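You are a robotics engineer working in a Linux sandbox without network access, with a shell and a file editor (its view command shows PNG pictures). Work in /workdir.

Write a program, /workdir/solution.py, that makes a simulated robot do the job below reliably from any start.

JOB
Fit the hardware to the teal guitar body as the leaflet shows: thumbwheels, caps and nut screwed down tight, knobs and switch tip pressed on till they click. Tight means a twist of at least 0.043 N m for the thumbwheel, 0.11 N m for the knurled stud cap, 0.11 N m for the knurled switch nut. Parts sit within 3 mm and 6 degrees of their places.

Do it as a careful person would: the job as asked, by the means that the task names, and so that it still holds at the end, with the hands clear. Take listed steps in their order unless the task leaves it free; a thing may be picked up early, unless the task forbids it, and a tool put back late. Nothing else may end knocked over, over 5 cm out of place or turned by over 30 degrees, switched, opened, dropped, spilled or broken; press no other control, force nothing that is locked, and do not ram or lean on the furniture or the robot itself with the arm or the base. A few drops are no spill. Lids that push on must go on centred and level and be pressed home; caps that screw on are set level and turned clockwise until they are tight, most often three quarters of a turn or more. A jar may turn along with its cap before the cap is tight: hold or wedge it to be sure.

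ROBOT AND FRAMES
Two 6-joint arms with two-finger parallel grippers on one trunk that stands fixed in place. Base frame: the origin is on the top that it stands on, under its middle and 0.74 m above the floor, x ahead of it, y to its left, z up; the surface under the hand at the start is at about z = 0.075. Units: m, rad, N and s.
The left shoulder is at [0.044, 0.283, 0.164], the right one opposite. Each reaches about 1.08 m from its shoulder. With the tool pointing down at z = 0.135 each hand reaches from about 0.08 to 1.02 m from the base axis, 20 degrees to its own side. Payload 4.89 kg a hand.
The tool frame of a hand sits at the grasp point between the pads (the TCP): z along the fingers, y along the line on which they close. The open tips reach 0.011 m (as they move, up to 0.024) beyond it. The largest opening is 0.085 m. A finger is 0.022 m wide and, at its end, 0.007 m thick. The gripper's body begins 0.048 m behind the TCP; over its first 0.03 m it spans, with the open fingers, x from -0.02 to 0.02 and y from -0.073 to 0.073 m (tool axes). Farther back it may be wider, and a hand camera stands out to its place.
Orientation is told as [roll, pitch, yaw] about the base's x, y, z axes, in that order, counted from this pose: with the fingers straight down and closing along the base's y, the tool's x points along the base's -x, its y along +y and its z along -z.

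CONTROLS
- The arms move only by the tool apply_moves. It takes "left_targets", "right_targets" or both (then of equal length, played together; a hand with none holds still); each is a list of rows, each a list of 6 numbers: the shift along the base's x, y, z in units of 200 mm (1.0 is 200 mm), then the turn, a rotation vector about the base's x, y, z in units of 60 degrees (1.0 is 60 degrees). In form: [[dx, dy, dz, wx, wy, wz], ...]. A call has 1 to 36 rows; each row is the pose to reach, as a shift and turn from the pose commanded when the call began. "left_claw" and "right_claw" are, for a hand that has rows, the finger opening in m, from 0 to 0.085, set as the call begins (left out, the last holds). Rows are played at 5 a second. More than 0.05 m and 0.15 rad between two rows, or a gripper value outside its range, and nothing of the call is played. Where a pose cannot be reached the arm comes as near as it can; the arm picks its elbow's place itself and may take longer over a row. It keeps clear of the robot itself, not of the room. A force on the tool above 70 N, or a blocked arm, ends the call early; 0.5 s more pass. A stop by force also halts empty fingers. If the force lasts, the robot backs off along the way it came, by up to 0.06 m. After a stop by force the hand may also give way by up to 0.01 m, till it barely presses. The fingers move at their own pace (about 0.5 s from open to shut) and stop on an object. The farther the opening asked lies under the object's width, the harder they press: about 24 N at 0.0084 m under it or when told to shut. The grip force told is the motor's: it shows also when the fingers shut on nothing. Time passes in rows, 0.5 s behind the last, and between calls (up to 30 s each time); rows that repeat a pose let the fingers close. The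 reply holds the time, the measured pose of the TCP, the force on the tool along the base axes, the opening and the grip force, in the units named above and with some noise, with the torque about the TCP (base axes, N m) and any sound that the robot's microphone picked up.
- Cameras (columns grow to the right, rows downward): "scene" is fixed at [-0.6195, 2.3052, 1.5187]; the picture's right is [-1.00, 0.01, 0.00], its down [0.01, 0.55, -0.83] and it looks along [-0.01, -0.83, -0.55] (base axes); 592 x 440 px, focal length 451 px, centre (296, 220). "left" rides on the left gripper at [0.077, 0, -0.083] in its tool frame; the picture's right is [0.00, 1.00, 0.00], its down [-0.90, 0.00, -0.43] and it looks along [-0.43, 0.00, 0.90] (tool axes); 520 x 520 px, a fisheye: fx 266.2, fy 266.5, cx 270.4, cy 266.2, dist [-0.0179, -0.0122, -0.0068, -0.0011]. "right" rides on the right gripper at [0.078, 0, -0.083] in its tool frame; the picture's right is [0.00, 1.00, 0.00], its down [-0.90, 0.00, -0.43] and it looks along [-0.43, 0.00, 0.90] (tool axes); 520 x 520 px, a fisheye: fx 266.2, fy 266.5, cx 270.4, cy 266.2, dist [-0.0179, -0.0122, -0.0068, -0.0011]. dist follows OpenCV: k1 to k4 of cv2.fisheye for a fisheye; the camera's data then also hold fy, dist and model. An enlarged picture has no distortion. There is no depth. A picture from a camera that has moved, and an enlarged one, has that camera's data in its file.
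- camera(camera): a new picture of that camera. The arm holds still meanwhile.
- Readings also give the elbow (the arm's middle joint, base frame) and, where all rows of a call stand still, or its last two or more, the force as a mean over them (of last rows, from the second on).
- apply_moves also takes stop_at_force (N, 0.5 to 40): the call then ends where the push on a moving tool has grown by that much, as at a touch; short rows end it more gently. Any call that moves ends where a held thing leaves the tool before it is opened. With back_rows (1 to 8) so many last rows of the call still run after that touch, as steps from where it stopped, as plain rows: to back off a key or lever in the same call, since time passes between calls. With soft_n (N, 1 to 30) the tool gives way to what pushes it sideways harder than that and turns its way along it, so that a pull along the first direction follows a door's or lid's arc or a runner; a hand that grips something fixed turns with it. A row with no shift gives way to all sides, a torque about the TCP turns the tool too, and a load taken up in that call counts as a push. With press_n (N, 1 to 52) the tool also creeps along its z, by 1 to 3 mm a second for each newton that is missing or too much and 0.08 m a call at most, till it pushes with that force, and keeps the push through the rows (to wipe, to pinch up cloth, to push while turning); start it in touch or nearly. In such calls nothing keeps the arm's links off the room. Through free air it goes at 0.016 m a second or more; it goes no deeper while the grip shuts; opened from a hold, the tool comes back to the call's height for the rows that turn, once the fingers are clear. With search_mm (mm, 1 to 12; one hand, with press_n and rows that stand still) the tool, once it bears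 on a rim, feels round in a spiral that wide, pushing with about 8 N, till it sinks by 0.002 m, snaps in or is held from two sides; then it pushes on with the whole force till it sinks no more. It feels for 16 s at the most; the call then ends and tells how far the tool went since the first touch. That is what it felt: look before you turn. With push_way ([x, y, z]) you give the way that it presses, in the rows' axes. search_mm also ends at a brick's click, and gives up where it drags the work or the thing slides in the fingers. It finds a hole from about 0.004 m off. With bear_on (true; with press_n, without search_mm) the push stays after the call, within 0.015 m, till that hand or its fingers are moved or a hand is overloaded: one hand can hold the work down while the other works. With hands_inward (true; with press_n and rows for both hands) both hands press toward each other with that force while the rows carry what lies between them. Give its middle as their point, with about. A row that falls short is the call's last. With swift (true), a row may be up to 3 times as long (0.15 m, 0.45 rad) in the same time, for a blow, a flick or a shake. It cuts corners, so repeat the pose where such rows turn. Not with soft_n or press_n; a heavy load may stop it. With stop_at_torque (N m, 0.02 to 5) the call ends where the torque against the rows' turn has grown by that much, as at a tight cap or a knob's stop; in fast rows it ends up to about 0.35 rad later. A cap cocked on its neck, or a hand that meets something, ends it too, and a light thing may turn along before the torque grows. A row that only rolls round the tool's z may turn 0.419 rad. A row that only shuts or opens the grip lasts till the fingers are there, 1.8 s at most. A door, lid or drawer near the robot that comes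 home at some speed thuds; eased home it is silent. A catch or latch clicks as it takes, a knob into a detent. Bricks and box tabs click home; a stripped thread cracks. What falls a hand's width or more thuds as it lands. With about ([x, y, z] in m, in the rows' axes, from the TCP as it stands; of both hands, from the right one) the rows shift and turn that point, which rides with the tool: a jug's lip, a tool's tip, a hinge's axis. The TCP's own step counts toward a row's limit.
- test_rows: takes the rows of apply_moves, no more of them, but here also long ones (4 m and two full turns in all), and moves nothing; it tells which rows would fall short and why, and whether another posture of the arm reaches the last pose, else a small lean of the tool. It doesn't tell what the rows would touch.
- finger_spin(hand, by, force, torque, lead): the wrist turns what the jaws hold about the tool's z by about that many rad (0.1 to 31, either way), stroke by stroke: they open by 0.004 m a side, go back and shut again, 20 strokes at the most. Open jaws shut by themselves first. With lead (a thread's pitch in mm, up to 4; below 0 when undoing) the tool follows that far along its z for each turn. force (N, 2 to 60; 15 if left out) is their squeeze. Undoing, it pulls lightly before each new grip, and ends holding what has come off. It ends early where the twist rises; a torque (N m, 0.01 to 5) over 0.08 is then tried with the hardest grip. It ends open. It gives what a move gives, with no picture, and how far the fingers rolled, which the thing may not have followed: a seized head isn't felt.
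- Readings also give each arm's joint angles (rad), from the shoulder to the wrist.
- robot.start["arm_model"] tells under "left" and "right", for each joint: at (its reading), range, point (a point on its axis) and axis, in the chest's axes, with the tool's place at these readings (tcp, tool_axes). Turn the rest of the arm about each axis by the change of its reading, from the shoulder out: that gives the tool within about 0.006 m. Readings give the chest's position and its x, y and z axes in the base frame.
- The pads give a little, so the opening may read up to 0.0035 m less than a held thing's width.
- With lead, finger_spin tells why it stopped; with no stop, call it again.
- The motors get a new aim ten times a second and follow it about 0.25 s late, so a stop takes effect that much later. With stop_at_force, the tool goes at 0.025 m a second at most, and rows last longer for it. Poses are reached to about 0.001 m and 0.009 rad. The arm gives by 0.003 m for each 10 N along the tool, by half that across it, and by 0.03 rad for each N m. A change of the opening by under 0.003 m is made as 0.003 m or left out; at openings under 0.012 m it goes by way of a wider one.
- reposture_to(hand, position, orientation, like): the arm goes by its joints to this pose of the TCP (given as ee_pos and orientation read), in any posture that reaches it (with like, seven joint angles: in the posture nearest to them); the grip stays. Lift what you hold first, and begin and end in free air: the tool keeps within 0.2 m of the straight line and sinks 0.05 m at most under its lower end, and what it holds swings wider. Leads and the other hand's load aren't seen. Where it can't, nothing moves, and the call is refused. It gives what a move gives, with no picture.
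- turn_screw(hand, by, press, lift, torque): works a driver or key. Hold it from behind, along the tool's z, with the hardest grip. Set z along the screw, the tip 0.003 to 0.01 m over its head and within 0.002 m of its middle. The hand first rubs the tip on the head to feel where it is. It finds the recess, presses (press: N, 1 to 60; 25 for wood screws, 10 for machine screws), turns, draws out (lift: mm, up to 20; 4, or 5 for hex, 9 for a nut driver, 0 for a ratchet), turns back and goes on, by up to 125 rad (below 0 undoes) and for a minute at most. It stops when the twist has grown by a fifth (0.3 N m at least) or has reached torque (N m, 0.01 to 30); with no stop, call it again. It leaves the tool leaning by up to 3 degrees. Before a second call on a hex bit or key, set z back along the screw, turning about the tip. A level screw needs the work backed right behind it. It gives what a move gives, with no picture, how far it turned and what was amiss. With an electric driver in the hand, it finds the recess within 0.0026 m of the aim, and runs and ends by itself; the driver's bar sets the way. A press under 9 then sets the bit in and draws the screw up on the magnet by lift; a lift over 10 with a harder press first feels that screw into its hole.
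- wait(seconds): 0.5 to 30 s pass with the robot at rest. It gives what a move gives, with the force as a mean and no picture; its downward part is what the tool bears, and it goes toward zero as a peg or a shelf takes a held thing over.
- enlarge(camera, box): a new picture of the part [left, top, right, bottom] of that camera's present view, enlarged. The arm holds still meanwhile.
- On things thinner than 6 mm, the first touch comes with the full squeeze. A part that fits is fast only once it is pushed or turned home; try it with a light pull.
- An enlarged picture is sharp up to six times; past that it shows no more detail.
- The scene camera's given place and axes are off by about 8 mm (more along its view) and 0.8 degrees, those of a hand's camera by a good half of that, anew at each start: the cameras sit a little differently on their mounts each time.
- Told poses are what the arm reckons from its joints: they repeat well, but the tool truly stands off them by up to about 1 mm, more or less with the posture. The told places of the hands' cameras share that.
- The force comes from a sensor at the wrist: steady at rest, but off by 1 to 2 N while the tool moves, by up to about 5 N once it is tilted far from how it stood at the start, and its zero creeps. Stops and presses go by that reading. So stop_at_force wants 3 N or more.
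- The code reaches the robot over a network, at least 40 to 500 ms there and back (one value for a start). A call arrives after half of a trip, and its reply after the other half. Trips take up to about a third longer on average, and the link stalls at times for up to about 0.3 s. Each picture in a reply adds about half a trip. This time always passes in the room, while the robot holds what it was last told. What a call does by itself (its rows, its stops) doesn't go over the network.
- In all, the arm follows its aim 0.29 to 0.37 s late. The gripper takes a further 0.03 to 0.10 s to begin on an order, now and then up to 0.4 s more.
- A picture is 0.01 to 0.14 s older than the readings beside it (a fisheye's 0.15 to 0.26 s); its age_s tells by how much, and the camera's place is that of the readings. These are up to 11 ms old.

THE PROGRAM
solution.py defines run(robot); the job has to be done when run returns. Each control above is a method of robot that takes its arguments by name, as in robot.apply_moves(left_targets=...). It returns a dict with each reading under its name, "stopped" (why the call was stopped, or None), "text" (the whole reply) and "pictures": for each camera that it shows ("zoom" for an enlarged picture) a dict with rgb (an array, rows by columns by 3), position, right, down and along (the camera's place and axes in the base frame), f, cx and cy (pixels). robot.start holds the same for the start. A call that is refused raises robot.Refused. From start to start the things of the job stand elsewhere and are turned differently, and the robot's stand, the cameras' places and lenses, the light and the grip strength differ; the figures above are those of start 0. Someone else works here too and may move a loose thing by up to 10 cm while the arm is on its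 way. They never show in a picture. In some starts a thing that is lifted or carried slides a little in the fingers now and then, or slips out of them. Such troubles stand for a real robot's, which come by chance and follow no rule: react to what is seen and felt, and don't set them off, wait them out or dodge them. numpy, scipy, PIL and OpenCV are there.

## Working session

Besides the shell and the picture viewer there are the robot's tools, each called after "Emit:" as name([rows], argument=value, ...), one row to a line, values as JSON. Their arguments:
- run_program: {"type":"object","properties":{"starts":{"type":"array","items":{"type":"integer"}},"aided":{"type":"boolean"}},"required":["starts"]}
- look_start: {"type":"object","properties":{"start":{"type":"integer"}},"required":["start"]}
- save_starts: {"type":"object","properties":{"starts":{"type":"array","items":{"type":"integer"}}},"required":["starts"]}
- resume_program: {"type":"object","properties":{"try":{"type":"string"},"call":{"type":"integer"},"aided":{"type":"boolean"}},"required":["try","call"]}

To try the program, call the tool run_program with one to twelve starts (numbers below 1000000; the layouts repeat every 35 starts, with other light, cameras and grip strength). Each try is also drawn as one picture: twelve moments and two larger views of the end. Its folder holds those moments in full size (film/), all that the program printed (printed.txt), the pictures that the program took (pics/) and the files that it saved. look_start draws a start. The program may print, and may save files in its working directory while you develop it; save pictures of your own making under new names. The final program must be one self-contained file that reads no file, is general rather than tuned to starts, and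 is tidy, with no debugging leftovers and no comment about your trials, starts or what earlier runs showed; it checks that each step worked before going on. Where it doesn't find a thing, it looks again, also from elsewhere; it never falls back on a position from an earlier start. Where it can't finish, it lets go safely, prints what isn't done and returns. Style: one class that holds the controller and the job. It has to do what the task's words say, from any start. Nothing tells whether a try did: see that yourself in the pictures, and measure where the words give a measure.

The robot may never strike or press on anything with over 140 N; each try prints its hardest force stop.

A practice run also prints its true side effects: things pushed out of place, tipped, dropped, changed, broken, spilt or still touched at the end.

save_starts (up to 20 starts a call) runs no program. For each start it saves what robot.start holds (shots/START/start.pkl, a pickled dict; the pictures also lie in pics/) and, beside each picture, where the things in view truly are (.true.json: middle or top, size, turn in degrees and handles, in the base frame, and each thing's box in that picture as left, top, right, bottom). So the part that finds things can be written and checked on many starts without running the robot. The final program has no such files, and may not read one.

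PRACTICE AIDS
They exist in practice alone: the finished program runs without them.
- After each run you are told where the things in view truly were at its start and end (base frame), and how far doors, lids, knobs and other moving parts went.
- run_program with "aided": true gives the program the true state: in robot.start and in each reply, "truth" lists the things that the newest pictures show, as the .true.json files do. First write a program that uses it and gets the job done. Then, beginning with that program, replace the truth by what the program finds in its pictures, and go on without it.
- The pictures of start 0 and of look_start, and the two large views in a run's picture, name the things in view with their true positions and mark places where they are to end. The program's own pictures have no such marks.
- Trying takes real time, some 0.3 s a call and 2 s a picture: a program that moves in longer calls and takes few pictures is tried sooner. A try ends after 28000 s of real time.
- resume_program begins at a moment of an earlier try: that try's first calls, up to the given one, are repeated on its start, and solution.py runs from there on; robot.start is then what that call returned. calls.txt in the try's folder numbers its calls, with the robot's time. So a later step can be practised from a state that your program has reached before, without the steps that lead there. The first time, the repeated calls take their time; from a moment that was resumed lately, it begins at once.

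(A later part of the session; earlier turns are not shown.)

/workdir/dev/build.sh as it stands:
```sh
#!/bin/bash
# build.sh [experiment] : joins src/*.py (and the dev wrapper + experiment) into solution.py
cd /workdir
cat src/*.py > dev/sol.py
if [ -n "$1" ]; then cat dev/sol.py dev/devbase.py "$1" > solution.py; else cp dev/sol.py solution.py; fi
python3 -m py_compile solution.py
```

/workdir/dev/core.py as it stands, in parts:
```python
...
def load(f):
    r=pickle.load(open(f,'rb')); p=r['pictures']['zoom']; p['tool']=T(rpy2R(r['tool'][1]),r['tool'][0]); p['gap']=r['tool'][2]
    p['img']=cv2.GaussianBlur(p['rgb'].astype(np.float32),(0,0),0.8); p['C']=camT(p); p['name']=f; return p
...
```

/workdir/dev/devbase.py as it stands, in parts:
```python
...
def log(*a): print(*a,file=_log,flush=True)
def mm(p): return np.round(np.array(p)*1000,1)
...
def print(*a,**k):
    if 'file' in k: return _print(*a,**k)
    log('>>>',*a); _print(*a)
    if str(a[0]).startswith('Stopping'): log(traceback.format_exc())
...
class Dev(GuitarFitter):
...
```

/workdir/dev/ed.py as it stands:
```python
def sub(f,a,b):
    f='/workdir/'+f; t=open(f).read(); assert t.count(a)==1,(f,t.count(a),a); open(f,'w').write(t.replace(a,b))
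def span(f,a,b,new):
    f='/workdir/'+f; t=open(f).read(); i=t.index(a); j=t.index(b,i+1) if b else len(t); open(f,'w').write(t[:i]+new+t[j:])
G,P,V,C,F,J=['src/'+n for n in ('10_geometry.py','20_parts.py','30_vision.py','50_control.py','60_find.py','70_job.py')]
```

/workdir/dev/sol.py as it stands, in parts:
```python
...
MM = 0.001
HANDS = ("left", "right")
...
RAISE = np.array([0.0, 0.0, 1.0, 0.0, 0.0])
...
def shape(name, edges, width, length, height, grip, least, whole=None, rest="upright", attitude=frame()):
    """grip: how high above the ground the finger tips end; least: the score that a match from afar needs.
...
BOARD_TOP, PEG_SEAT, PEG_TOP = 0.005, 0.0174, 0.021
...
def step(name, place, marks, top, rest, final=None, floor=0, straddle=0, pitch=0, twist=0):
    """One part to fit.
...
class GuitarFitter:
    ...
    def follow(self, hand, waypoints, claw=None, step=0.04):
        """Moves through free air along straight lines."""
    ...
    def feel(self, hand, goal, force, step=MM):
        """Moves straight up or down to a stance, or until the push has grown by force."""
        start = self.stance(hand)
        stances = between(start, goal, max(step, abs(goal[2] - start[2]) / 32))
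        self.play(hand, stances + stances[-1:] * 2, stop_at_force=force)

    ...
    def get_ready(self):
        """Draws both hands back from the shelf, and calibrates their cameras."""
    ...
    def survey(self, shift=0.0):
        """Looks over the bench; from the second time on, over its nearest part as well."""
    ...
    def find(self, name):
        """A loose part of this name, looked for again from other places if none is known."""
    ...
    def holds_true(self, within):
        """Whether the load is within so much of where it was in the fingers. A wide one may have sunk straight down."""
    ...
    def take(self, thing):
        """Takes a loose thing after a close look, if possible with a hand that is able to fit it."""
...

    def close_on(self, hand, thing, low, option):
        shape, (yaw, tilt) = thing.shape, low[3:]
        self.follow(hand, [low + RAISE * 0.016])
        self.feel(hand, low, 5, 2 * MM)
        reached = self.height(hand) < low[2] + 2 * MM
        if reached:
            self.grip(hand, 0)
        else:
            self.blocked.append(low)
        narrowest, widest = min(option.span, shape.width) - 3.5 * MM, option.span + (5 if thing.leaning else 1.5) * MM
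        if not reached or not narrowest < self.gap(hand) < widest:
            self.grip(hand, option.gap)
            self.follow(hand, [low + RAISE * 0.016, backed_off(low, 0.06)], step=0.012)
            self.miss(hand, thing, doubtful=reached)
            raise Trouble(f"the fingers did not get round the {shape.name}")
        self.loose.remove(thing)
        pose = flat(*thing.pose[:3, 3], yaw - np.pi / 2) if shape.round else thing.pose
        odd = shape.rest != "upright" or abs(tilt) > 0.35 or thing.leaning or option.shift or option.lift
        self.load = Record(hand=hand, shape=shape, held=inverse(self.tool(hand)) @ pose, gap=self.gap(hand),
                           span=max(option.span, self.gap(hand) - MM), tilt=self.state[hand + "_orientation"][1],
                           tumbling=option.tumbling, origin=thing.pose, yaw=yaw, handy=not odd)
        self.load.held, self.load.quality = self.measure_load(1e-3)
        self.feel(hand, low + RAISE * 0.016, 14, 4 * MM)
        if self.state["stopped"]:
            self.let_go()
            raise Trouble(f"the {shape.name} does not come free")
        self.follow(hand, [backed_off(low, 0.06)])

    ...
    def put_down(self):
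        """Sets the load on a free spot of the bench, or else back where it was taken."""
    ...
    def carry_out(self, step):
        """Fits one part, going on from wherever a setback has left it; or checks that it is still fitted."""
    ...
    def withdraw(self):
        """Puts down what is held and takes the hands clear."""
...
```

```bash
cd /workdir; python3 - <<'E'
import cv2,glob,json,numpy as np,re
n=lambda f:int(re.findall(r'(\d+)_zoom',f)[0])
fs=sorted(glob.glob('/workdir/runs/036_start25/pics/*_zoom.png'),key=n)
print(' '.join('%d(%.2f,%.2f,%.2f)'%(n(f),*json.load(open(f[:-4]+'.json'))['position']) for f in fs if n(f)>560))
E
cat src/20_parts.py | sed -n 100,241p
```

```text
562(0.29,0.36,0.17) 567(0.29,0.37,0.11) 573(0.32,-0.08,0.19) 574(0.32,-0.08,0.19) 577(0.32,-0.08,0.15) 593(0.28,-0.30,0.18) 598(0.28,-0.30,0.12) 604(0.45,-0.15,0.19) 616(0.43,-0.28,0.17) 626(0.38,-0.28,0.37) 630(0.40,-0.28,0.40) 635(0.44,-0.22,0.17) 648(0.38,0.61,0.37) 652(0.40,0.61,0.40) 656(0.40,0.36,0.40) 660(0.38,0.36,0.37) 664(0.38,0.11,0.37) 669(0.40,0.11,0.40) 673(0.13,0.14,0.31) 680(0.38,-0.39,0.37) 684(0.40,-0.39,0.40) 688(0.40,-0.14,0.40) 692(0.38,-0.14,0.37) 696(0.13,-0.14,0.31) 701(0.43,-0.25,0.17) 711(0.38,-0.27,0.37) 715(0.40,-0.27,0.40) 723(0.38,0.39,0.37) 727(0.40,0.39,0.40) 731(0.40,0.14,0.40) 735(0.38,0.14,0.37) 739(0.11,0.13,0.31) 746(0.38,-0.36,0.37) 750(0.40,-0.36,0.40) 754(0.40,-0.11,0.40) 758(0.38,-0.11,0.37) 762(0.11,-0.13,0.31) 769(0.38,0.50,0.37) 773(0.40,0.50,0.40) 777(0.40,0.25,0.40) 781(0.38,0.25,0.37) 785(0.17,0.16,0.31) 793(0.38,-0.50,0.37) 797(0.40,-0.50,0.40) 801(0.40,-0.25,0.40) 805(0.38,-0.25,0.37) 809(0.38,0.00,0.37) 813(0.40,0.00,0.40) 817(0.17,-0.16,0.31) 822(0.45,-0.22,0.17) 832(0.38,-0.27,0.37) 836(0.40,-0.27,0.40) 841(0.43,-0.24,0.17) 855(0.38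,0.37,0.37) 859(0.40,0.37,0.40) 863(0.40,0.12,0.40) 867(0.38,0.12,0.37) 871(0.12,0.14,0.31) 878(0.38,-0.38,0.37) 882(0.40,-0.38,0.40) 886(0.40,-0.13,0.40) 890(0.38,-0.13,0.37) 894(0.12,-0.14,0.31) 899(0.46,-0.21,0.17) 909(0.38,-0.27,0.37) 913(0.40,-0.27,0.40) 920(0.38,0.41,0.37) 925(0.40,0.41,0.40) 929(0.40,0.15,0.40) 933(0.38,0.16,0.37) 937(0.12,0.14,0.31) 944(0.38,-0.34,0.37) 948(0.40,-0.34,0.40) 952(0.40,-0.09,0.40) 956(0.38,-0.09,0.37) 960(0.12,-0.14,0.31) 967(0.38,0.52,0.37) 971(0.40,0.52,0.40) 975(0.40,0.27,0.40) 979(0.38,0.27,0.37) 983(0.18,0.16,0.31) 990(0.38,-0.48,0.37) 994(0.40,-0.48,0.40) 998(0.40,-0.23,0.40) 1002(0.38,-0.23,0.37) 1006(0.38,0.02,0.37) 1011(0.40,0.02,0.40) 1015(0.19,-0.17,0.31) 1020(0.44,-0.24,0.17) 1030(0.38,-0.27,0.37) 1034(0.40,-0.27,0.40) 1039(0.45,-0.27,0.18) 1044(0.44,-0.27,0.12) 1050(0.47,-0.16,0.21) 1051(0.47,-0.16,0.21) 1054(0.44,-0.20,0.16) 1067(0.30,-0.33,0.18) 1072(0.30,-0.33,0.12) 1078(0.44,-0.15,0.19) 1079(0.44,-0.15,0.19) 1082(0.41,-0.16,0.16) 1097(0.47,-0.06,0.18) 1106(0.53,-0.08,0.18) 1116(0.41,-0.11,0.18) 1125(0.41,-0.11,0.18) 1132(0.09,-0.22,0.18) 1137(0.09,-0.23,0.12) 1153(0.32,-0.26,0.18) 1157(0.32,-0.26,0.18) 1162(0.28,-0.23,0.13) 1176(0.28,-0.26,0.17) 1181(0.28,-0.26,0.11) 1187(0.43,-0.16,0.20) 1188(0.43,-0.16,0.20) 1203(0.23,-0.32,0.18) 1208(0.23,-0.31,0.12) 1214(0.29,0.01,0.21) 1215(0.29,0.01,0.21) 1230(0.43,-0.32,0.16) 1235(0.44,-0.33,0.10) 1241(0.25,0.03,0.19) 1242(0.25,0.03,0.19) 1258(0.20,-0.26,0.17) 1263(0.20,-0.26,0.11) 1269(0.28,0.09,0.20) 1270(0.28,0.09,0.20) 1285(0.07,-0.27,0.19) 1290(0.07,-0.29,0.13) 1296(0.33,0.17,0.22) 1297(0.33,0.17,0.22)
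    shape("switch plate", circles(2, 17, 6.6), 34, 34, 2, -3, 0.6),
    shape("switch nut", circles(6, 9.2, 6.3), 19, 19, 6, -1, 0.7),
    shape("switch tip", tip_edges, 10, 10, 15, 4, 0.55),
    shape("gold knob", knob_edges, 25, 25, 16, 4, 0.58),
    shape("black knob", knob_edges, 25, 25, 16, 4, 0.58)]}
FALLS = {"switch tip": {"lying": 0.55, "flipped": 0.55}, "pickup ring": {"lying": 0.75, "flipped": 0.6},
         "tailpiece": {"lying": 0.75, "flipped": 0.6, "aside": 0.6},
         "saddle bridge": {"lying": 0.75, "flipped": 0.6, "aside": 0.6, "askew": 1},
         **dict.fromkeys(PICKUPS, {"lying": 0.7, "flipped": 0.5, "aside": 0.5})}
SHAPES = {name: [each] + [toppled(each, *fall) for fall in FALLS.get(name, {}).items()]
          for name, each in UPRIGHT.items()}

ON_PEGS = ("thumbwheel", "switch plate", "switch nut")
UNFASTENED = ("saddle bridge", *PICKUPS, "pickup ring")
BOARD_TOP, PEG_SEAT, PEG_TOP = 0.005, 0.0174, 0.021
BOARD = box((-0.06, 0.06), (-0.06, 0.06), (BOARD_TOP,))
PEGS = box((-0.03, 0.03), (-0.03, 0.03), (0,))
SHELF_TOP, BENCH_DEPTH = 0.075, 0.655
KIT_TIERS = ((0.014, 0.025), (0.024, 0.15))


def level_slack(shape, across):
    """The slack of a fit that leaves a shape level and at its height."""
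    return [across, across, 0.1, 1e-3, 1e-3, 1e-4 if shape.round else 0.05]


def resting(shape, pose):
    """The way of resting that a part comes nearest to when its shape has this pose: that shape, and its heading."""
    ways = [(each, pose @ shape.attitude @ flat(0, 0, 0, yaw) @ inverse(each.attitude))
            for each in SHAPES[shape.name] for yaw in (0, np.pi)]
    nearest, pose = max(ways, key=lambda way: way[1][2, 2])
    return nearest, heading(pose)


def grasp(thing, yaw, tilt, span, shift, tumbling):
    """The stance for taking a thing across span, shift metres from its middle.

    The pads' lowest corner ends at the shape's grip height. For a tumble the thing has to stand out
    as far as the other corner, which will be the lowest when the hand has turned.
    """
    shape, ground, lean = thing.shape, thing.pose[2, 3], np.copysign(1, tilt + 1e-6)
    grip = shape.grip if ground == PEG_SEAT else max(shape.grip, 0.5 * MM)
    rise, slope = min((shape.height + max(grip, 0)) / 2 - grip, 6 * MM), np.tan(abs(tilt)) + 1e-6
    ahead = (min(rise / slope, PAD_WIDTH / np.cos(tilt) - rise * slope) - rise * slope) / 2
    if tumbling:
        ahead = max(ahead, PAD_WIDTH * np.cos(tilt) - shape.length / 2 - 0.5 * MM)
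    corner = thing.pose[:3, 3] + UP * grip + forward(yaw) * (shift - lean * ahead)
    return np.r_[corner - tool_axes(yaw, tilt) @ (-lean * PAD_WIDTH / 2, 0, tip_reach(span)), yaw, tilt]


# -------------------------------------------------------------------------------------- body
# The body's frame lies on its top face, in the middle of the bridge cavity, x toward the neck.

BODY_TOP = 0.042
BODY_OUTLINE = np.array([
    (-199, -15), (-185, 60), (-150, 110), (-110, 141), (-60, 154), (-10, 140), (30, 118), (72, 106), (120, 116),
    (165, 128), (205, 118), (229, 82), (222, 52), (212, 27), (128, 27), (128, -28), (205, -29), (165, -35),
    (152, -52), (165, -72), (175, -95), (160, -115), (130, -121), (90, -111), (50, -104), (10, -118), (-30, -143),
    (-80, -154), (-130, -140), (-170, -100), (-192, -55)])
POSTS = [(-50, -37), (-50, 37)]
STUDS = [(-100, -41), (-100, 41)]
CAVITIES = [(0, 0), (94, 0)]
SHAFTS = [(-14, -90), (-62, -118), (-110, -96), (-156, -68)]
SWITCH = (156.2, 82.1)


def post_edges(eye):
    return np.vstack([arc(0, 0, 4.2, 5.5, 24), flanks(1.9, 8, 18, eye, 8), arc(0, 0, 20.2, 1.15, 8)])


def wheel_on_post_edges(eye):
    return np.vstack([arc(0, 0, 9.4, 8.7, 32), flanks(1.9, 12, 19, eye, 6), arc(0, 0, 20.2, 1.15, 8)])


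def stud_end_edges(eye):
    return np.vstack([flanks(3, 14, 19, eye, 6), arc(0, 0, 19.4, 3, 16), arc(0, 0, 20.4, 2, 14)])


def stud_edges(eye):
    return np.vstack([arc(0, 0, 2.3, 7.5, 28), stud_end_edges(eye)])


def tailpiece_end_edges(eye):
    return np.vstack([arc(0, 0, 12.5, 3.8, 20)] + [line((x, -7, 12.5), (x, 7, 12.5), 10) for x in (-8.8, 8.8)])


def shaft_edges(eye):
    corners = [(6.05 * np.cos(a), 6.05 * np.sin(a)) for a in np.arange(6) * np.pi / 3]
    return np.vstack([polygon(corners, 3.1, 1.5, 0.5), flanks(3, 7, 13, eye, 4), arc(0, 0, 14.2, 2.3, 14)])


def lever_edges(eye):
    return np.vstack([near_rim(8.5, 5, eye, 24, 2.3), flanks(1.95, 14, 20, eye, 6), arc(0, 0, 21.8, 1.26, 10)])


def switch_edges(eye):
    return np.vstack([near_rim(0, 6, eye, 14), flanks(6, 1, 7, eye, 4), lever_edges(eye)])


def cavity_edges(eye):
    return rectangle(0, 0, 0, 37.55, 69.55, 3)


def copies(model, places):
    return placed(model, *(at(*place) for place in places))


FIXTURES = [(post_edges, POSTS), (stud_edges, STUDS), (shaft_edges, SHAFTS), (cavity_edges, CAVITIES),
            (switch_edges, [SWITCH])]


def step(name, place, marks, top, rest, final=None, floor=0, straddle=0, pitch=0, twist=0):
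    """One part to fit.

    marks: the models by which its site is found, coarse to fine. Heights over the body's face, in mm:
    top, of what the part goes over; rest, of its foot when set on; final, of its foot when screwed or
    pressed home; floor, of what the finger tips must stay above. straddle: the opening with which
    the tips can touch its top. twist: the least that makes its thread tight, in N m.
    """
    return Record(name=name, shape=UPRIGHT[name], site=at(*place), marks=marks, top=top * MM,
                  rest=rest * MM, final=(rest if final is None else final) * MM, floor=floor * MM,
                  straddle=straddle * MM, pitch=pitch * MM, twist=twist, snaps=final is not None and not pitch,
                  on=False, doubted=False, done=False)


def leaflet():
    """The steps of the job, in their order."""
    return [
        *(step("thumbwheel", post, [post_edges], 20.2, 9, 4.2, straddle=13, pitch=0.8, twist=0.043) for post in POSTS),
        step("tailpiece", (-100, 0), [copies(stud_edges, [(0, -41), (0, 41)])], 20.4, 2.3),
        step("saddle bridge", (-50, 0), [copies(wheel_on_post_edges, [(0, -37), (0, 37)])], 20.2, 9.2),
        *(step("stud cap", stud, [joined(tailpiece_end_edges, stud_end_edges), stud_end_edges], 20.4, 17.5, 12.4,
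               floor=17.3, pitch=1.25, twist=0.11) for stud in STUDS),
        step("silver pickup", CAVITIES[0], [cavity_edges], 0, -12),
        step("black pickup", CAVITIES[1], [cavity_edges], 0, -12),
        *(step("pickup ring", cavity, [placed(pickup_edges, at(0, 0, -12))], 13.3, 0, straddle=42)
          for cavity in CAVITIES),
        step("switch plate", SWITCH, [switch_edges], 21.8, 0, straddle=22),
        step("switch nut", SWITCH, [lever_edges], 21.8, 8.5, 2, floor=2, straddle=15, pitch=1, twist=0.11),
        step("switch tip", SWITCH, [joined(circles(8, 9.2), lever_edges), lever_edges], 21.8, 18.3, 12.2, floor=8),
        *(step("gold knob", shaft, [shaft_edges], 14.2, 4.8, 3) for shaft in SHAFTS[:2]),
        *(step("black knob", shaft, [shaft_edges], 14.2, 4.8, 3) for shaft in SHAFTS[2:])]
```

View /workdir/runs/036_start24/film.png

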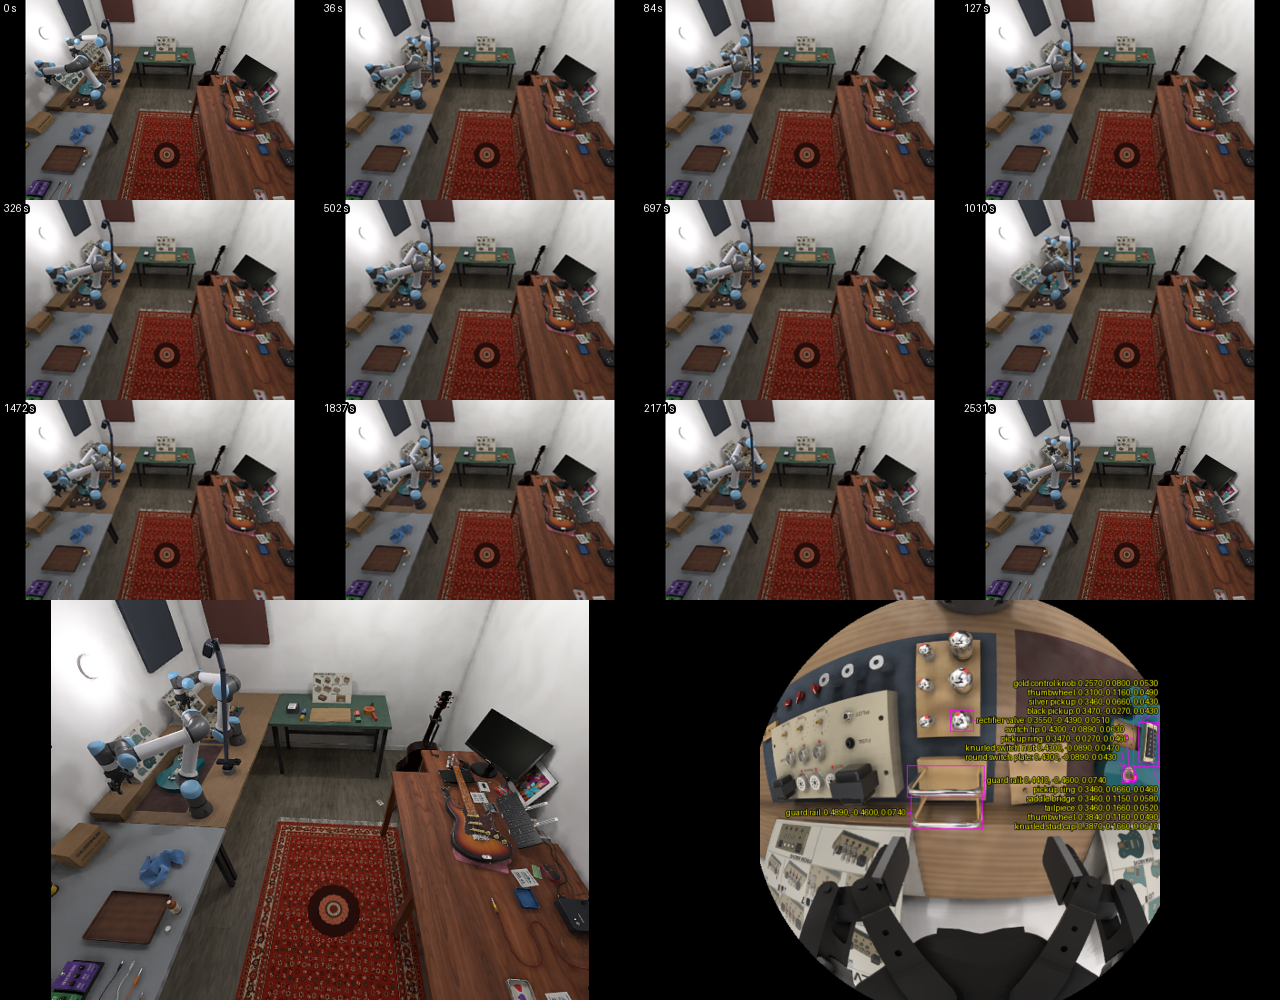

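```bash
cd /workdir && python3 - <<'E'
import cv2,glob,json,numpy as np,re
n=lambda f:int(re.findall(r'(\d+)_zoom',f)[0])
S=245
def tile(f):
    im=cv2.resize(cv2.imread(f),(S,S)); j=json.load(open(f[:-4]+'.json'))
    cv2.putText(im,str(n(f))+' %.2f %.2f %.2f'%tuple(j['position']),(2,14),0,.45,(0,255,255),1); return im
a=[tile('/workdir/runs/036_start25/pics/%d_zoom.png'%k) for k in (593,598,604,616,626,635,701,822,841,899,1020,1039,1044,1050,1051,1054,1067,1072)]
fs=sorted(glob.glob('/workdir/runs/036_start24/pics/*_zoom.png'),key=n)[-12:]
ims=a+[tile(f) for f in fs]
cv2.imwrite('/workdir/pics/m.png',np.vstack([np.hstack(ims[i:i+6]) for i in range(0,len(ims),6)]))
E
```

```text
(no output)
```

View /workdir/pics/m.png

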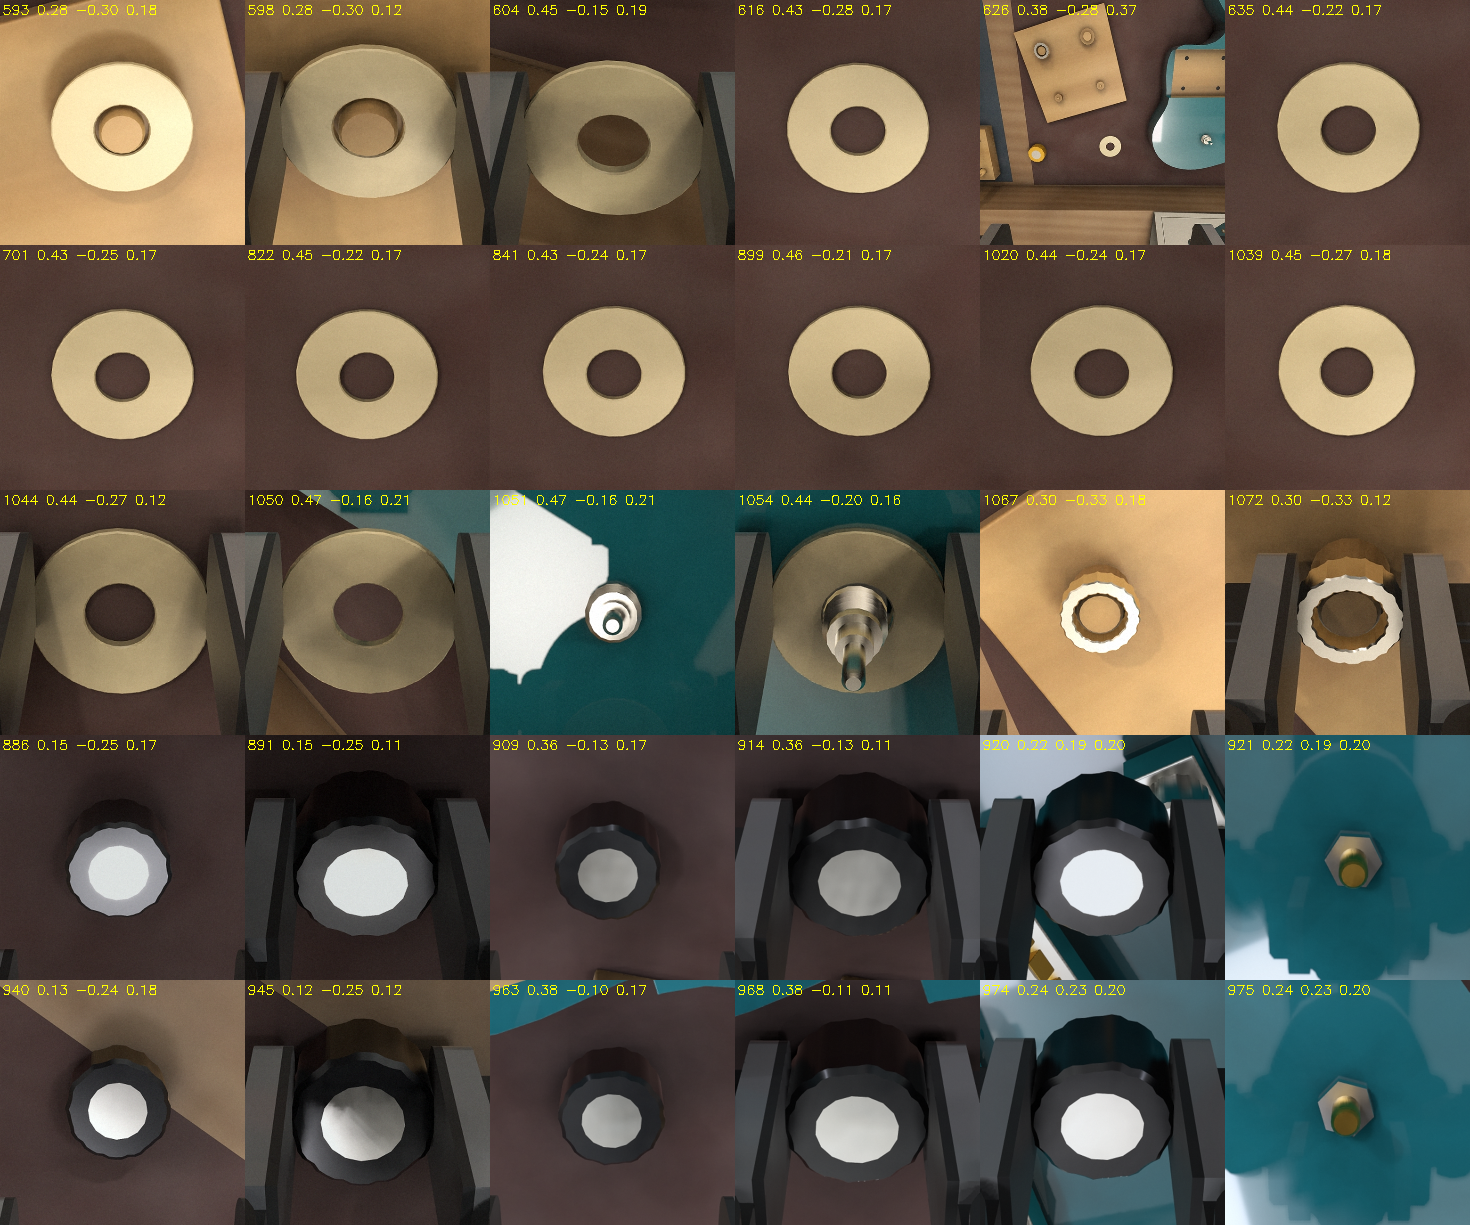

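```bash
cd /workdir && python3 - <<'E'
import cv2,glob,json,numpy as np,re
n=lambda f:int(re.findall(r'(\d+)_zoom',f)[0])
S=184
def tile(f):
    im=cv2.resize(cv2.imread(f),(S,S)); j=json.load(open(f[:-4]+'.json'))
    cv2.putText(im,str(n(f))+' %.2f %.2f %.2f'%tuple(j['position']),(2,14),0,.42,(0,255,255),1); return im
ims=[]
for r in ('035_start22','036_start26'):
    ims+=[tile(f) for f in sorted(glob.glob(f'/workdir/runs/{r}/pics/*_zoom.png'),key=n)[-24:]]
cv2.imwrite('/workdir/pics/m.png',np.vstack([np.hstack(ims[i:i+8]) for i in range(0,len(ims),8)]))
E
sed -n 1,99p src/20_parts.py
```

```text
# ------------------------------------------------------------------------------------- parts
# A shape is a part in one way of resting. Its frame lies on the ground under its middle, y along
# its length. A lying part has its top toward y, so that a long one then stands on its end; one
# that lies aside has its top toward x; askew, the bridge rests on its saddles and one edge.

ATTITUDES = {"upright": turn(), "lying": turn(x=-np.pi / 2), "flipped": turn(x=np.pi), "aside": turn(y=np.pi / 2),
             "askew": turn(y=2.58)}
PICKUPS = ("silver pickup", "black pickup")


def pickup_edges(eye):
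    return np.vstack([arc(x, y, 25.3, 2.5, 10) for x in (-9, 9) for y in range(-25, 26, 10)])


def ring_edges(eye):
    return np.vstack([rectangle(0, 0, 8, 46, 90, 3.5, 4), rectangle(0, 0, 8, 37.6, 69.6, 3.5)]
                     + [arc(x, y, 8, 1.3, 6) for x in (-18, 18) for y in (-40, 40)])


def bridge_edges(eye):
    return np.vstack([rectangle(0, 0, 8.3, 12.5, 88, 2, 1)] + [arc(0, y, 8.3, 2.7, 18) for y in (-37, 37)])


def tailpiece_edges(eye):
    return np.vstack([line((x, y * 34, 10.2), (x, y * 50, 10.2), 10) for x in (-8.8, 8.8) for y in (-1, 1)]
                     + [line((-8, y, 10.2), (8, y, 10.2), 10) for y in (-51, 51)]
                     + [arc(0, y, 10.2, 3.8, 20) for y in (-41, 41)])


def knob_edges(eye):
    return np.vstack([arc(0, 0, 15.3, 12.2, 50), arc(0, 0, 16.2, 7, 28)])


def tip_edges(eye):
    outline = lathed((0, 5), (12.9, 5), (15, 3))(eye)
    return np.vstack([outline, arc(0, 0, 0, 2.1, 20)]) if eye[2] < -0.5 * np.hypot(*eye[:2]) else outline


def cylinder(radius, height):
    rim = arc(0, 0, 0, radius, 12)[:, :3]
    return np.vstack([rim, rim + UP * height * MM])


def shape(name, edges, width, length, height, grip, least, whole=None, rest="upright", attitude=frame()):
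    """grip: how high above the ground the finger tips end; least: the score that a match from afar needs.

    whole: a long part's model from all sides; attitude: the pose of the upright part in the shape's frame.
    """
    is_round = width == length and rest != "lying"
    hull = cylinder(width / 2, height) if is_round else box((-1, 1), (-1, 1), (0, 2)) * (width, length, height) * MM / 2
    plan = edges(UP)
    if rest != "upright" and whole:
        plan = plan[plan[:, 2] > plan[:, 2].max() - 0.5 * MM]
    elif rest == "lying":
        plan = rectangle(0, 0, height / 2, width + 0.5, length, 1.5)
    return Record(name=name, rest=rest, edges=edges, whole=whole, plan=plan, attitude=attitude, width=width * MM,
                  length=length * MM, height=height * MM, grip=grip * MM, least=least, round=is_round, hull=hull,
                  hollow=edges is ring_edges)


def toppled(upright, rest, least):
    """The shape of a part that has fallen over."""
    axes = ATTITUDES[rest]
    corners = box((-0.5, 0.5), (-0.5, 0.5), (0, 1)) * (upright.width, upright.length, upright.height)
    if rest == "askew":
        corners = np.vstack([upright.whole(eye)[:, :3] for eye in (UP, -UP)])
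    low, high = (corners @ axes.T).min(axis=0), (corners @ axes.T).max(axis=0)
    width, length, height = np.round((high - low) / MM, 3)
    attitude = frame(-np.r_[(low + high)[:2] / 2, low[2]], axes)
    edges = placed(upright.whole or upright.edges, attitude)
    return shape(upright.name, edges, width, length, height, max(0.7, height / 2 - 8), least,
                 upright.whole and edges, rest, attitude)


def saddle(y):
    """The edges of one of the bridge's roof-shaped saddles."""
    gable = [(-2.8, 8.3), (0, 12.5), (2.8, 8.3)]
    return np.vstack([line((x, y - 3.5, z), (x, y + 3.5, z), 2) for x, z in gable]
                     + [line((x, y + end, z), (0, y + end, 12.5), 1) for x, z in gable[::2] for end in (-3.75, 3.75)])


def holes(radius, places, *levels):
    return np.vstack([arc(x, y, z, radius, int(8 + 4 * radius)) for x, y in places for z in levels])


UPRIGHT = {each.name: each for each in [
    shape("thumbwheel", circles(5.2, 8.7, 2.6), 18, 18, 5, -1, 0.7),
    shape("tailpiece", tailpiece_edges, 17.6, 102, 15, 3, 0.45,
          solid(17.6, 102, 0, 10.2, holes(3.8, [(0, -41), (0, 41)], 0, 10.2), rectangle(0, 0, 14, 16.5, 60, 2.5))),
    shape("saddle bridge", bridge_edges, 12.5, 88, 13, 1.5, 0.5,
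          solid(12.5, 88, 0, 8.3, holes(2.7, [(0, -37), (0, 37)], 0, 8.3), *map(saddle, np.arange(-25.6, 26, 10.24)))),
    shape("stud cap", circles(12, 7), 16, 16, 12, 3, 0.55),
    *(shape(name, pickup_edges, 36, 68, 25, 14, 0.45, solid(34.4, 66.4, 0.8, 24.2, pickup_edges(UP)))
      for name in PICKUPS),
    shape("pickup ring", ring_edges, 46, 90, 8, 0.5, 0.55,
          solid(46, 90, 0, 8, *(rectangle(0, 0, z, 37.6, 69.6, 3.5) for z in (0, 8)),
                holes(1.3, [(x, y) for x in (-18, 18) for y in (-40, 40)], 8))),
```

View /workdir/pics/m.png

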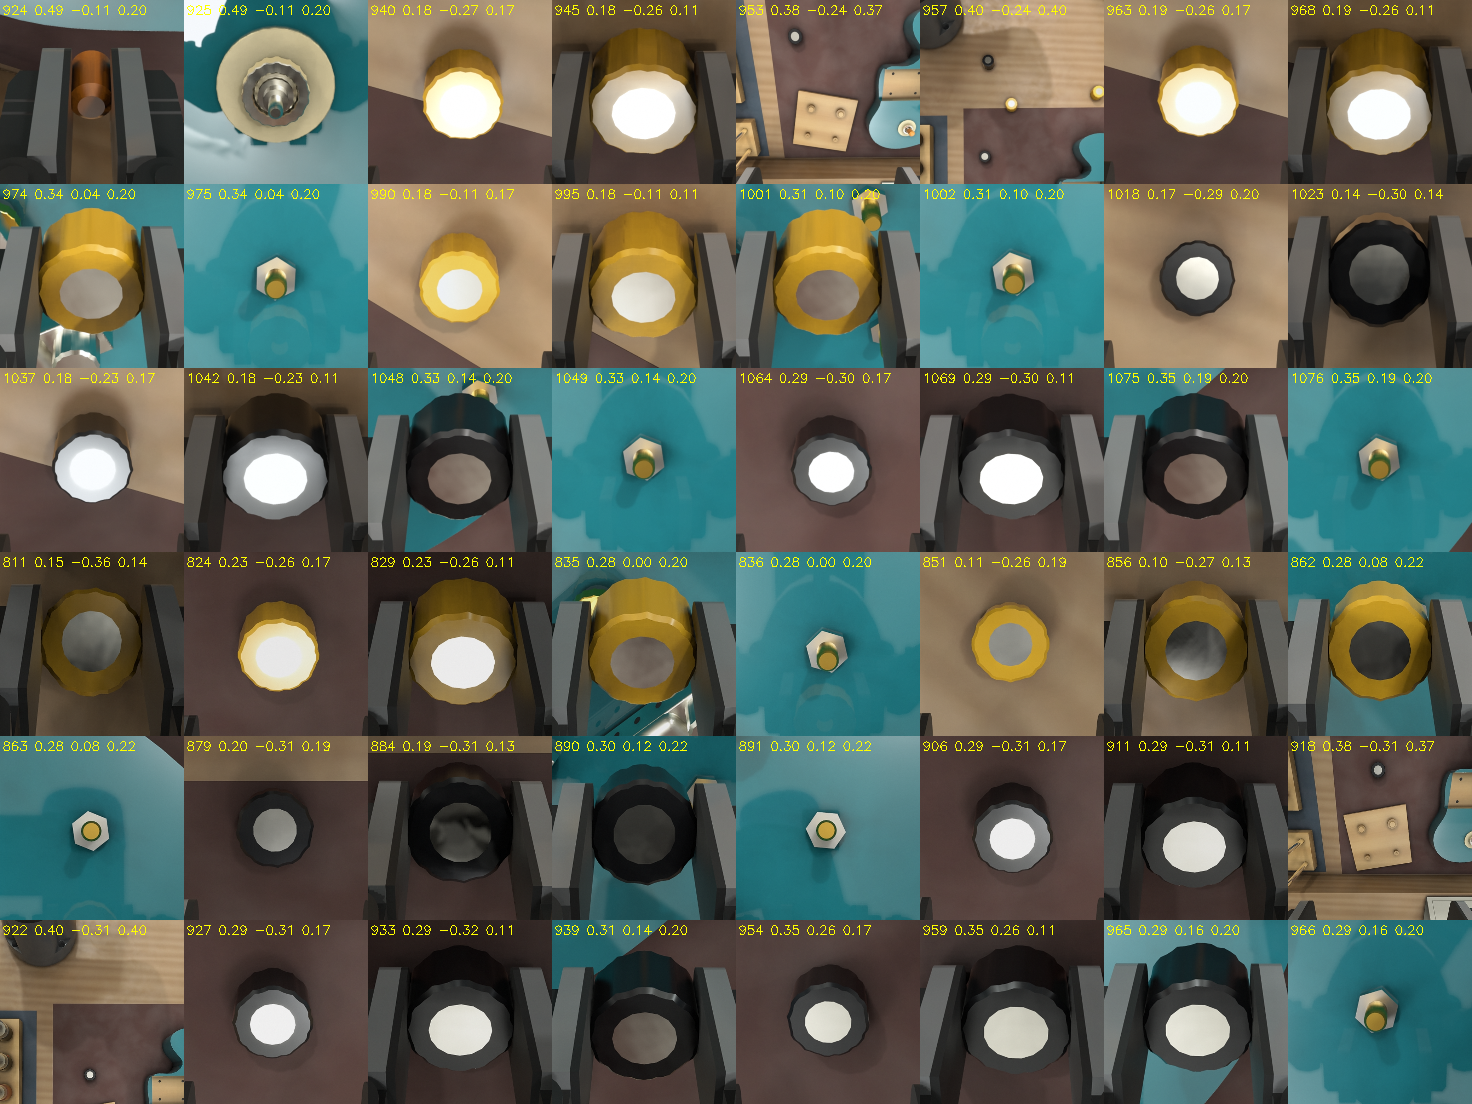

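```bash
cd /workdir && python3 - <<'E'
import glob,re
L=[l.split() for l in open('runs/036_start25/calls.txt')]
n=lambda f:int(re.findall(r'(\d+)_zoom',f)[0])
fs=sorted(map(n,glob.glob('runs/036_start25/pics/*_zoom.png')))
en=[i for i,l in enumerate(L) if l[3]=='enlarge']
m=dict(zip(fs,en))
for k in (593,616,635,701,822,841,899,1020,1039):
    i=m[k]; print(k,'call',L[i][0],L[i][1],' '.join('%s:%.1f'%(L[j][3][:2],float(L[j][1])-float(L[j-1][1])) for j in range(i+1,i+8)))
E
grep -n "def tip_reach" -A4 src/*.py; cat dev/e_fall.py | head -60; cat dev/devbase.py
```

```text
593 call 549 1477.3 te:0.2 ap:1.7 ap:2.6 ap:1.5 en:0.1 ap:1.9 ap:1.7
616 call 571 1511.2 te:0.1 ap:1.7 ap:2.7 ap:1.7 ap:1.9 ap:2.5 te:0.0
635 call 590 1539.8 te:0.2 ap:1.6 ap:2.7 ap:1.5 ap:1.9 ap:2.5 te:0.1
701 call 655 1634.2 te:0.1 ap:1.7 ap:2.8 ap:1.7 ap:1.9 ap:2.5 te:0.1
822 call 774 1797.8 te:0.1 ap:1.7 ap:2.7 ap:1.7 ap:1.9 ap:2.5 te:0.1
841 call 793 1825.7 te:0.1 ap:1.7 ap:2.7 ap:1.8 ap:2.0 ap:2.5 te:0.0
899 call 850 1907.9 te:0.1 ap:1.7 ap:2.6 ap:1.7 ap:2.0 ap:2.5 te:0.0
1020 call 969 2071.9 te:0.1 ap:1.7 ap:2.7 ap:1.9 ap:2.1 ap:2.5 te:0.0
1039 call 988 2101.1 te:0.2 ap:1.6 ap:2.7 ap:1.5 en:0.1 ap:1.9 ap:1.7
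src/10_geometry.py:139:def tip_reach(gap):
src/10_geometry.py-140-    """How far the finger tips stand beyond the TCP at this opening."""
src/10_geometry.py-141-    return float(np.interp(gap, [0, 0.018, 0.03, 0.04, 0.05, 0.06, 0.072, 0.0852],
src/10_geometry.py-142-                           [0.0243, 0.0242, 0.0234, 0.0224, 0.0209, 0.0188, 0.0155, 0.0108]))
src/10_geometry.py-143-
def truth(g,name,w):
    T=[t for t in g.robot.last.get('truth',[]) if name in t['name']]
    return min(T,key=lambda t:abs(complex(*t['centre'][:2])-w)) if T else None
_sight=Dev.sight; _seat=Dev.seat
def sight(self,hand,thing):
    if getattr(self,'blind',0): return True
    r=_sight(self,hand,thing); t=pickle.load(open('v%03d.pkl'%Dev.count,'rb'))['truth'] or []
    t=[u for u in t if thing.shape.name in u['name']]; t.sort(key=lambda u:abs(complex(*u['centre'][:2])-spot(thing.pose)))
    if t: log('     truth',t[0]['centre'],'tilt',t[0]['tilt'],'yaw',t[0]['yaw'])
    return r
Dev.sight=sight
def seat(g,step):
    mode,g.mode=g.mode,None; h=g.load.hand
    if mode=='flip':
        g.put_down(); t=g.loose[-1]; t.shape=SHAPES[step.name][2]; g.blind=1
        try:
            for _ in range(5):
                g.take(t); h=g.load.hand; g.put_down(); t=g.loose[-1]
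                if t.shape.rest=='upright': break
        finally: g.blind=0
        g.loose.remove(t); g.fallen.add(step.name); log('SABOTAGE flip done'); g.look_around(h,spot(t.pose)); raise Trouble('flipped')
    if mode=='roll':
        o=g.go(h,[o for w,c in g.free_spots() for o in g.settings(w,0,c-.0) if abs(wrap(o.stances[-1][3]))<.3]); s=g.stance(h); s[2]=.075; g.follow(h,[s])
        ax=forward(s[3])*(-1.3 if s[1]<g.body[1,3] else 1.3)/(np.pi/3); R=[[0,0,0,*(ax*k/10)] for k in range(1,11)]
        g.robot.apply_moves(**{h+'_targets':R}); g.robot.apply_moves(**{h+'_targets':[[0,0,-.1,0,0,0]]*2})
        g.robot.apply_moves(**{h+'_targets':[[0]*6]*3,h+'_claw':g.load.span+.006})
        b=np.cross(ax/np.linalg.norm(ax),UP)*np.sin(1.3)+UP*np.cos(1.3)
        g.robot.apply_moves(**{h+'_targets':[[*(b*.125),0,0,0],[*(b*.25),0,0,0],[*(b*.25+UP*.2),0,0,0]]})
        g.state=g.robot.apply_moves(**{h+'_targets':[[0,0,0,*(-ax*k/10)] for k in range(1,11)]}); g.aim[h]=g.tool(h)
        log('SABOTAGE roll done'); g.lose_load()
    if mode=='top':
        s=g.stance(h); w=spot(g.site(step))+complex(*g.chance.uniform(-.035,.035,2))
        g.follow(h,[np.r_[s[:2],.115,s[3:]],np.array([w.real,w.imag,.115,s[3]*.3,s[4]])]); log('SABOTAGE top'); g.lose_load()
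    if step.name=='saddle bridge':
        g.put_down(); step.on=False; raise StopIteration
    _seat(g,step)
Dev.seat=seat
class Late(Exception): pass
_go=Dev.go
def go(self,*a,**k):
    if self.state['time']>self.cap: raise Late()
    return _go(self,*a,**k)
Dev.go=go; Dev.cap=400
def run(robot):
    g=Dev(robot); g.get_ready(); g.survey(); n=int(abs(robot.start['left_ee_pos'][1])*1e4); g.chance=np.random.default_rng(n); A=['flip','roll'][::1-2*(n%2)]
    try:
        for k,mode,cap in ((2,A[0],520),(3,A[1],520),(7,None,200),(9,'top',420)):
            g.mode=mode; g.cap=g.state['time']+cap
            try: g.carry_out(g.steps[k])
            except StopIteration: pass
            except (Trouble,LookupError,Late) as e:
                log('FAILED',repr(e)); g.cap=1e9; g.load and g.put_down()
    except Exception: log(traceback.format_exc())
    g.cap=1e9; g.withdraw()


import pickle, time, base64, traceback
np.set_printoptions(precision=2,suppress=True,linewidth=200)
_log=open('log.txt','w')
def log(*a): print(*a,file=_log,flush=True)
def mm(p): return np.round(np.array(p)*1000,1)
def ps(P): return '%s r%s'%(mm(P[:3,3]),np.round(np.degrees(Rotation.from_matrix(P[:3,:3]).as_euler('xyz')),1))
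def st(s): return '%s y%.2f t%.2f'%(mm(s[:3]),s[3],s[4])
_print=print
def print(*a,**k):
    if 'file' in k: return _print(*a,**k)
    log('>>>',*a); _print(*a)
    if str(a[0]).startswith('Stopping'): log(traceback.format_exc())
class Spy:
    def __init__(s,r): s.r=r; s.last=None; s.calls=0; s.tests=0; s.start=r.start; s.Refused=r.Refused; s.fails=[]
    def __getattr__(s,k):
        f=getattr(s.r,k)
        def g(**kw):
            s.calls+=1; s.last=f(**kw)
            if k=='test_rows':
                s.tests+=1
                if 'every row' not in s.last['text']: s.fails.append(s.last['text'][:260])
            return s.last
        return g
_best=best_fit; Q=[]
def best_fit(*a):
    r=_best(*a); Q.append(r); return r
class Dev(GuitarFitter):
    tag=''; count=0; saved=None; skip=()
    def __init__(self,robot):
        spy=Spy(robot)
        if self.saved:
            d=pickle.loads(base64.b64decode(self.saved)); spy.start=dict(robot.start,pictures=d['lens'],arm_model={h:dict(point=[[d['base'][h].real,d['base'][h].imag]]) for h in HANDS})
        super().__init__(spy)
        if self.saved:
            for k in ('mount','aim','body','shelf','kit','board','working'): setattr(self,k,d[k])
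            self.loose=[Record(shape=[x for x in SHAPES[k[0]] if x.rest==k[1]][0],pose=p,score=s,leaning=False) for k,p,s in d['loose']]
            for s,(a,b) in zip(self.steps,d['steps']): s.on,s.done=a,b
            spy.calls=d['calls']
    def snap(self,name):
        d={k:getattr(self,k) for k in ('mount','aim','body','shelf','kit','board','working','base')}
        d.update(lens={h:{k:v for k,v in l.items() if k!='rgb'} for h,l in self.lens.items()},loose=[((t.shape.name,t.shape.rest),t.pose,t.score) for t in self.loose],steps=[(s.on,s.done) for s in self.steps],calls=self.robot.calls)
        pickle.dump(d,open('snap_%s.pkl'%name,'wb'))
    def get_ready(self):
        if not self.saved: super().get_ready()
    def enlarge(self,hand,box):
        v=super().enlarge(hand,box); Dev.count+=1; v.n=Dev.count
        d=dict(v.__dict__); d['image']=np.round(v.image).astype(np.uint8); d['hand']=hand; d['gap']=self.gap(hand); d['tag']=self.tag; d['truth']=self.robot.last.get('truth'); d['clear']=np.packbits(v.clear)
        d['body']=self.body; d['held']=self.load.held if self.load else None
        pickle.dump(d,open('v%03d.pkl'%Dev.count,'wb')); return v
    def say(self,hand,what=''):
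        s=self.state
        extra=[l for l in s['text'].split('\n') if l and not l.startswith(('head pan','left_','right_','time','chest','left joints','right joints'))]
        log('   ',what,'c%d t%.0f'%(self.robot.calls,s['time']),mm(s[hand+'_ee_pos']),np.array(s[hand+'_orientation']).round(3).tolist(),'F',s[hand+'_wrist_force'],'Tz',s[hand+'_ft_torque'][2],'gap %.1f'%(self.gap(hand)*1000),'g%.0f'%s[hand+'_grasp_force'],'|',' '.join(extra).replace('the force on the tool changed by as much as was asked; the commanded pose now lies on the row\'s line, as far along as the tool got','force')[:400])
    def play(self,hand,stances,claw=None,**o):
        try: super().play(hand,stances,claw,**o)
        finally:
            t=self.state['text']
            if o or claw==0 or self.state['stopped'] or 'heard' in t or 'out of reach' in t: self.say(hand,'%s%s goal %s'%(o or '',' shut' if claw==0 else '',mm(stances[-1][:3])))
    def lose_load(self,since):
        self.say(self.load.hand,'LOST since %s'%np.round(since,3)); super().lose_load(since)
    def spin(self,hand,*a):
        r=super().spin(hand,*a); self.say(hand,'spin %.1f tq %.3f f%d'%(a[0],a[2],a[3])); return r
    def calibrate(self,hand):
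        self.tag='cal'; q=super().calibrate(hand); log('cal',hand,'%.2f'%q); return q
    def scan(self,hand,y):
        self.tag='scan'; return super().scan(hand,y)
    def peer(self,hand,*a):
        self.tag='peer'; r=super().peer(hand,*a); log('  peer',hand,a,'v%d'%Dev.count if r else 'NONE'); return r
    def go(self,hand,options,but=None):
        n=self.robot.tests; self.robot.fails=[]; t0=time.process_time(); o=super().go(hand,options,but)
        if len(options)>1 or not o: log('  go',hand,st(o.stances[-1])+' gap %.0f room %.1f'%(o.gap*1000,1000*self.room(hand,o.stances,o.gap,self.obstacles(but)).min()) if o else 'NONE','tests',self.robot.tests-n,'cpu %.1f'%(time.process_time()-t0),self.robot.fails[:1] or '')
        return o
    def find_body(self,views):
        r=super().find_body(views); log('body',r,ps(Q[-1][0]),'q%.2f'%Q[-1][1]); return r
    def take_stock(self,views,thorough):
        super().take_stock(views,thorough); log('stock v%d shelf'%Dev.count,self.shelf,'kit',self.kit,'board',None if self.board is None else mm(self.board[:2,3]))
        log('   ','; '.join('%s%s %s %.2f'%(t.shape.name,'' if t.shape.rest=='upright' else '/'+t.shape.rest,mm(t.pose[:3,3]).astype(int),t.score) for t in self.loose))
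    def sight(self,hand,thing):
        self.tag='sight '+thing.shape.name; b=thing.pose; del Q[:]; r=super().sight(hand,thing); log('  sight v%d'%Dev.count,thing.shape.name,thing.shape.rest+'*'*thing.leaning,r,ps(thing.pose),'d',mm((thing.pose-b)[:2,3]),'q',['%.2f'%q[1] for q in Q]); return r
    def locate(self,hand,step):
        self.tag='site '+step.name; b=self.site(step); del Q[:]; n=Dev.count+1
        try: super().locate(hand,step)
        finally: log('  site v%d'%n,ps(self.site(step)),'d',mm((self.site(step)-b)[:2,3]),'coarse',mm((Q[0][0]-b)[:2,3]),'q%.2f'%Q[0][1])
    def measure_load(self,*a):
        self.tag='held '+self.load.shape.name; h,q=super().measure_load(*a); d=inverse(self.load.held)@h; log('  held v%d'%Dev.count,mm(h[:3,3]),'d',ps(d),'q%.2f'%q); return h,q
    def gauge(self,hand,step,force=4):
        r=super().gauge(hand,step,force); log('  gauge %s %dN'%(step.name,force),'foot %.1f%s'%(r*1000,'c' if self.clicked else '')); return r
    def recentre(self,hand,step,foot):
        self.tag='recentre '+step.name; b=self.body; del Q[:]; super().recentre(hand,step,foot); log('  recentre v%d'%Dev.count,mm((self.body-b)[:2,3]),'q%.2f'%Q[-1][1])
    def put_down(self):
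        log('  put_down'); super().put_down()
    def carry_out(self,step):
        k=self.steps.index(step)
        if k in self.skip: return
        self.snap('%02d'%k if not step.done else 'f%02d'%k); log('== STEP',k,step.name,'call',self.robot.calls,'t%.0f'%self.state['time']); super().carry_out(step)
def run(robot):
    try: Dev(robot).run()
    except Exception: log(traceback.format_exc()); raise
```

```bash
cd /workdir/dev && python3 - <<'E'
from ed import *
sub(J,'''    def close_on(self, hand, thing, low, option):
        shape, (yaw, tilt) = thing.shape, low[3:]
        self.follow(hand, [low + RAISE * 0.016])
        self.feel(hand, low, 5, 2 * MM)
''','''    def close_on(self, hand, thing, low, option):
        """Grips and lifts a thing. For a very thin one that is not on a peg, the tips go down onto the ground."""
        shape, (yaw, tilt) = thing.shape, low[3:]
        thin = shape.height < 3 * MM and thing.pose[2, 3] != PEG_SEAT
        self.follow(hand, [low + RAISE * 0.016])
        self.feel(hand, low - RAISE * 1.5 * MM * thin, 5, 2 * MM)
''')
E
cat > e_plate.py <<'E'
def run(robot):
    g=Dev(robot); g.get_ready(); g.survey(); step=g.steps[10]; g.able=HANDS
    try:
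        for k in range(5):
            g.setbacks=k
            try:
                g.take(g.find(step.name)); log('TOOK',k,g.holds_true(1.3*MM),mm(g.load.held[:3,3]))
                if k<4: g.put_down()
            except Trouble as e: log('TROUBLE',k,e)
        g.carry_out(step)
    except Exception: log(traceback.format_exc())
    g.withdraw()
E
cd .. && dev/build.sh dev/e_plate.py
```

```text
(no output)
```

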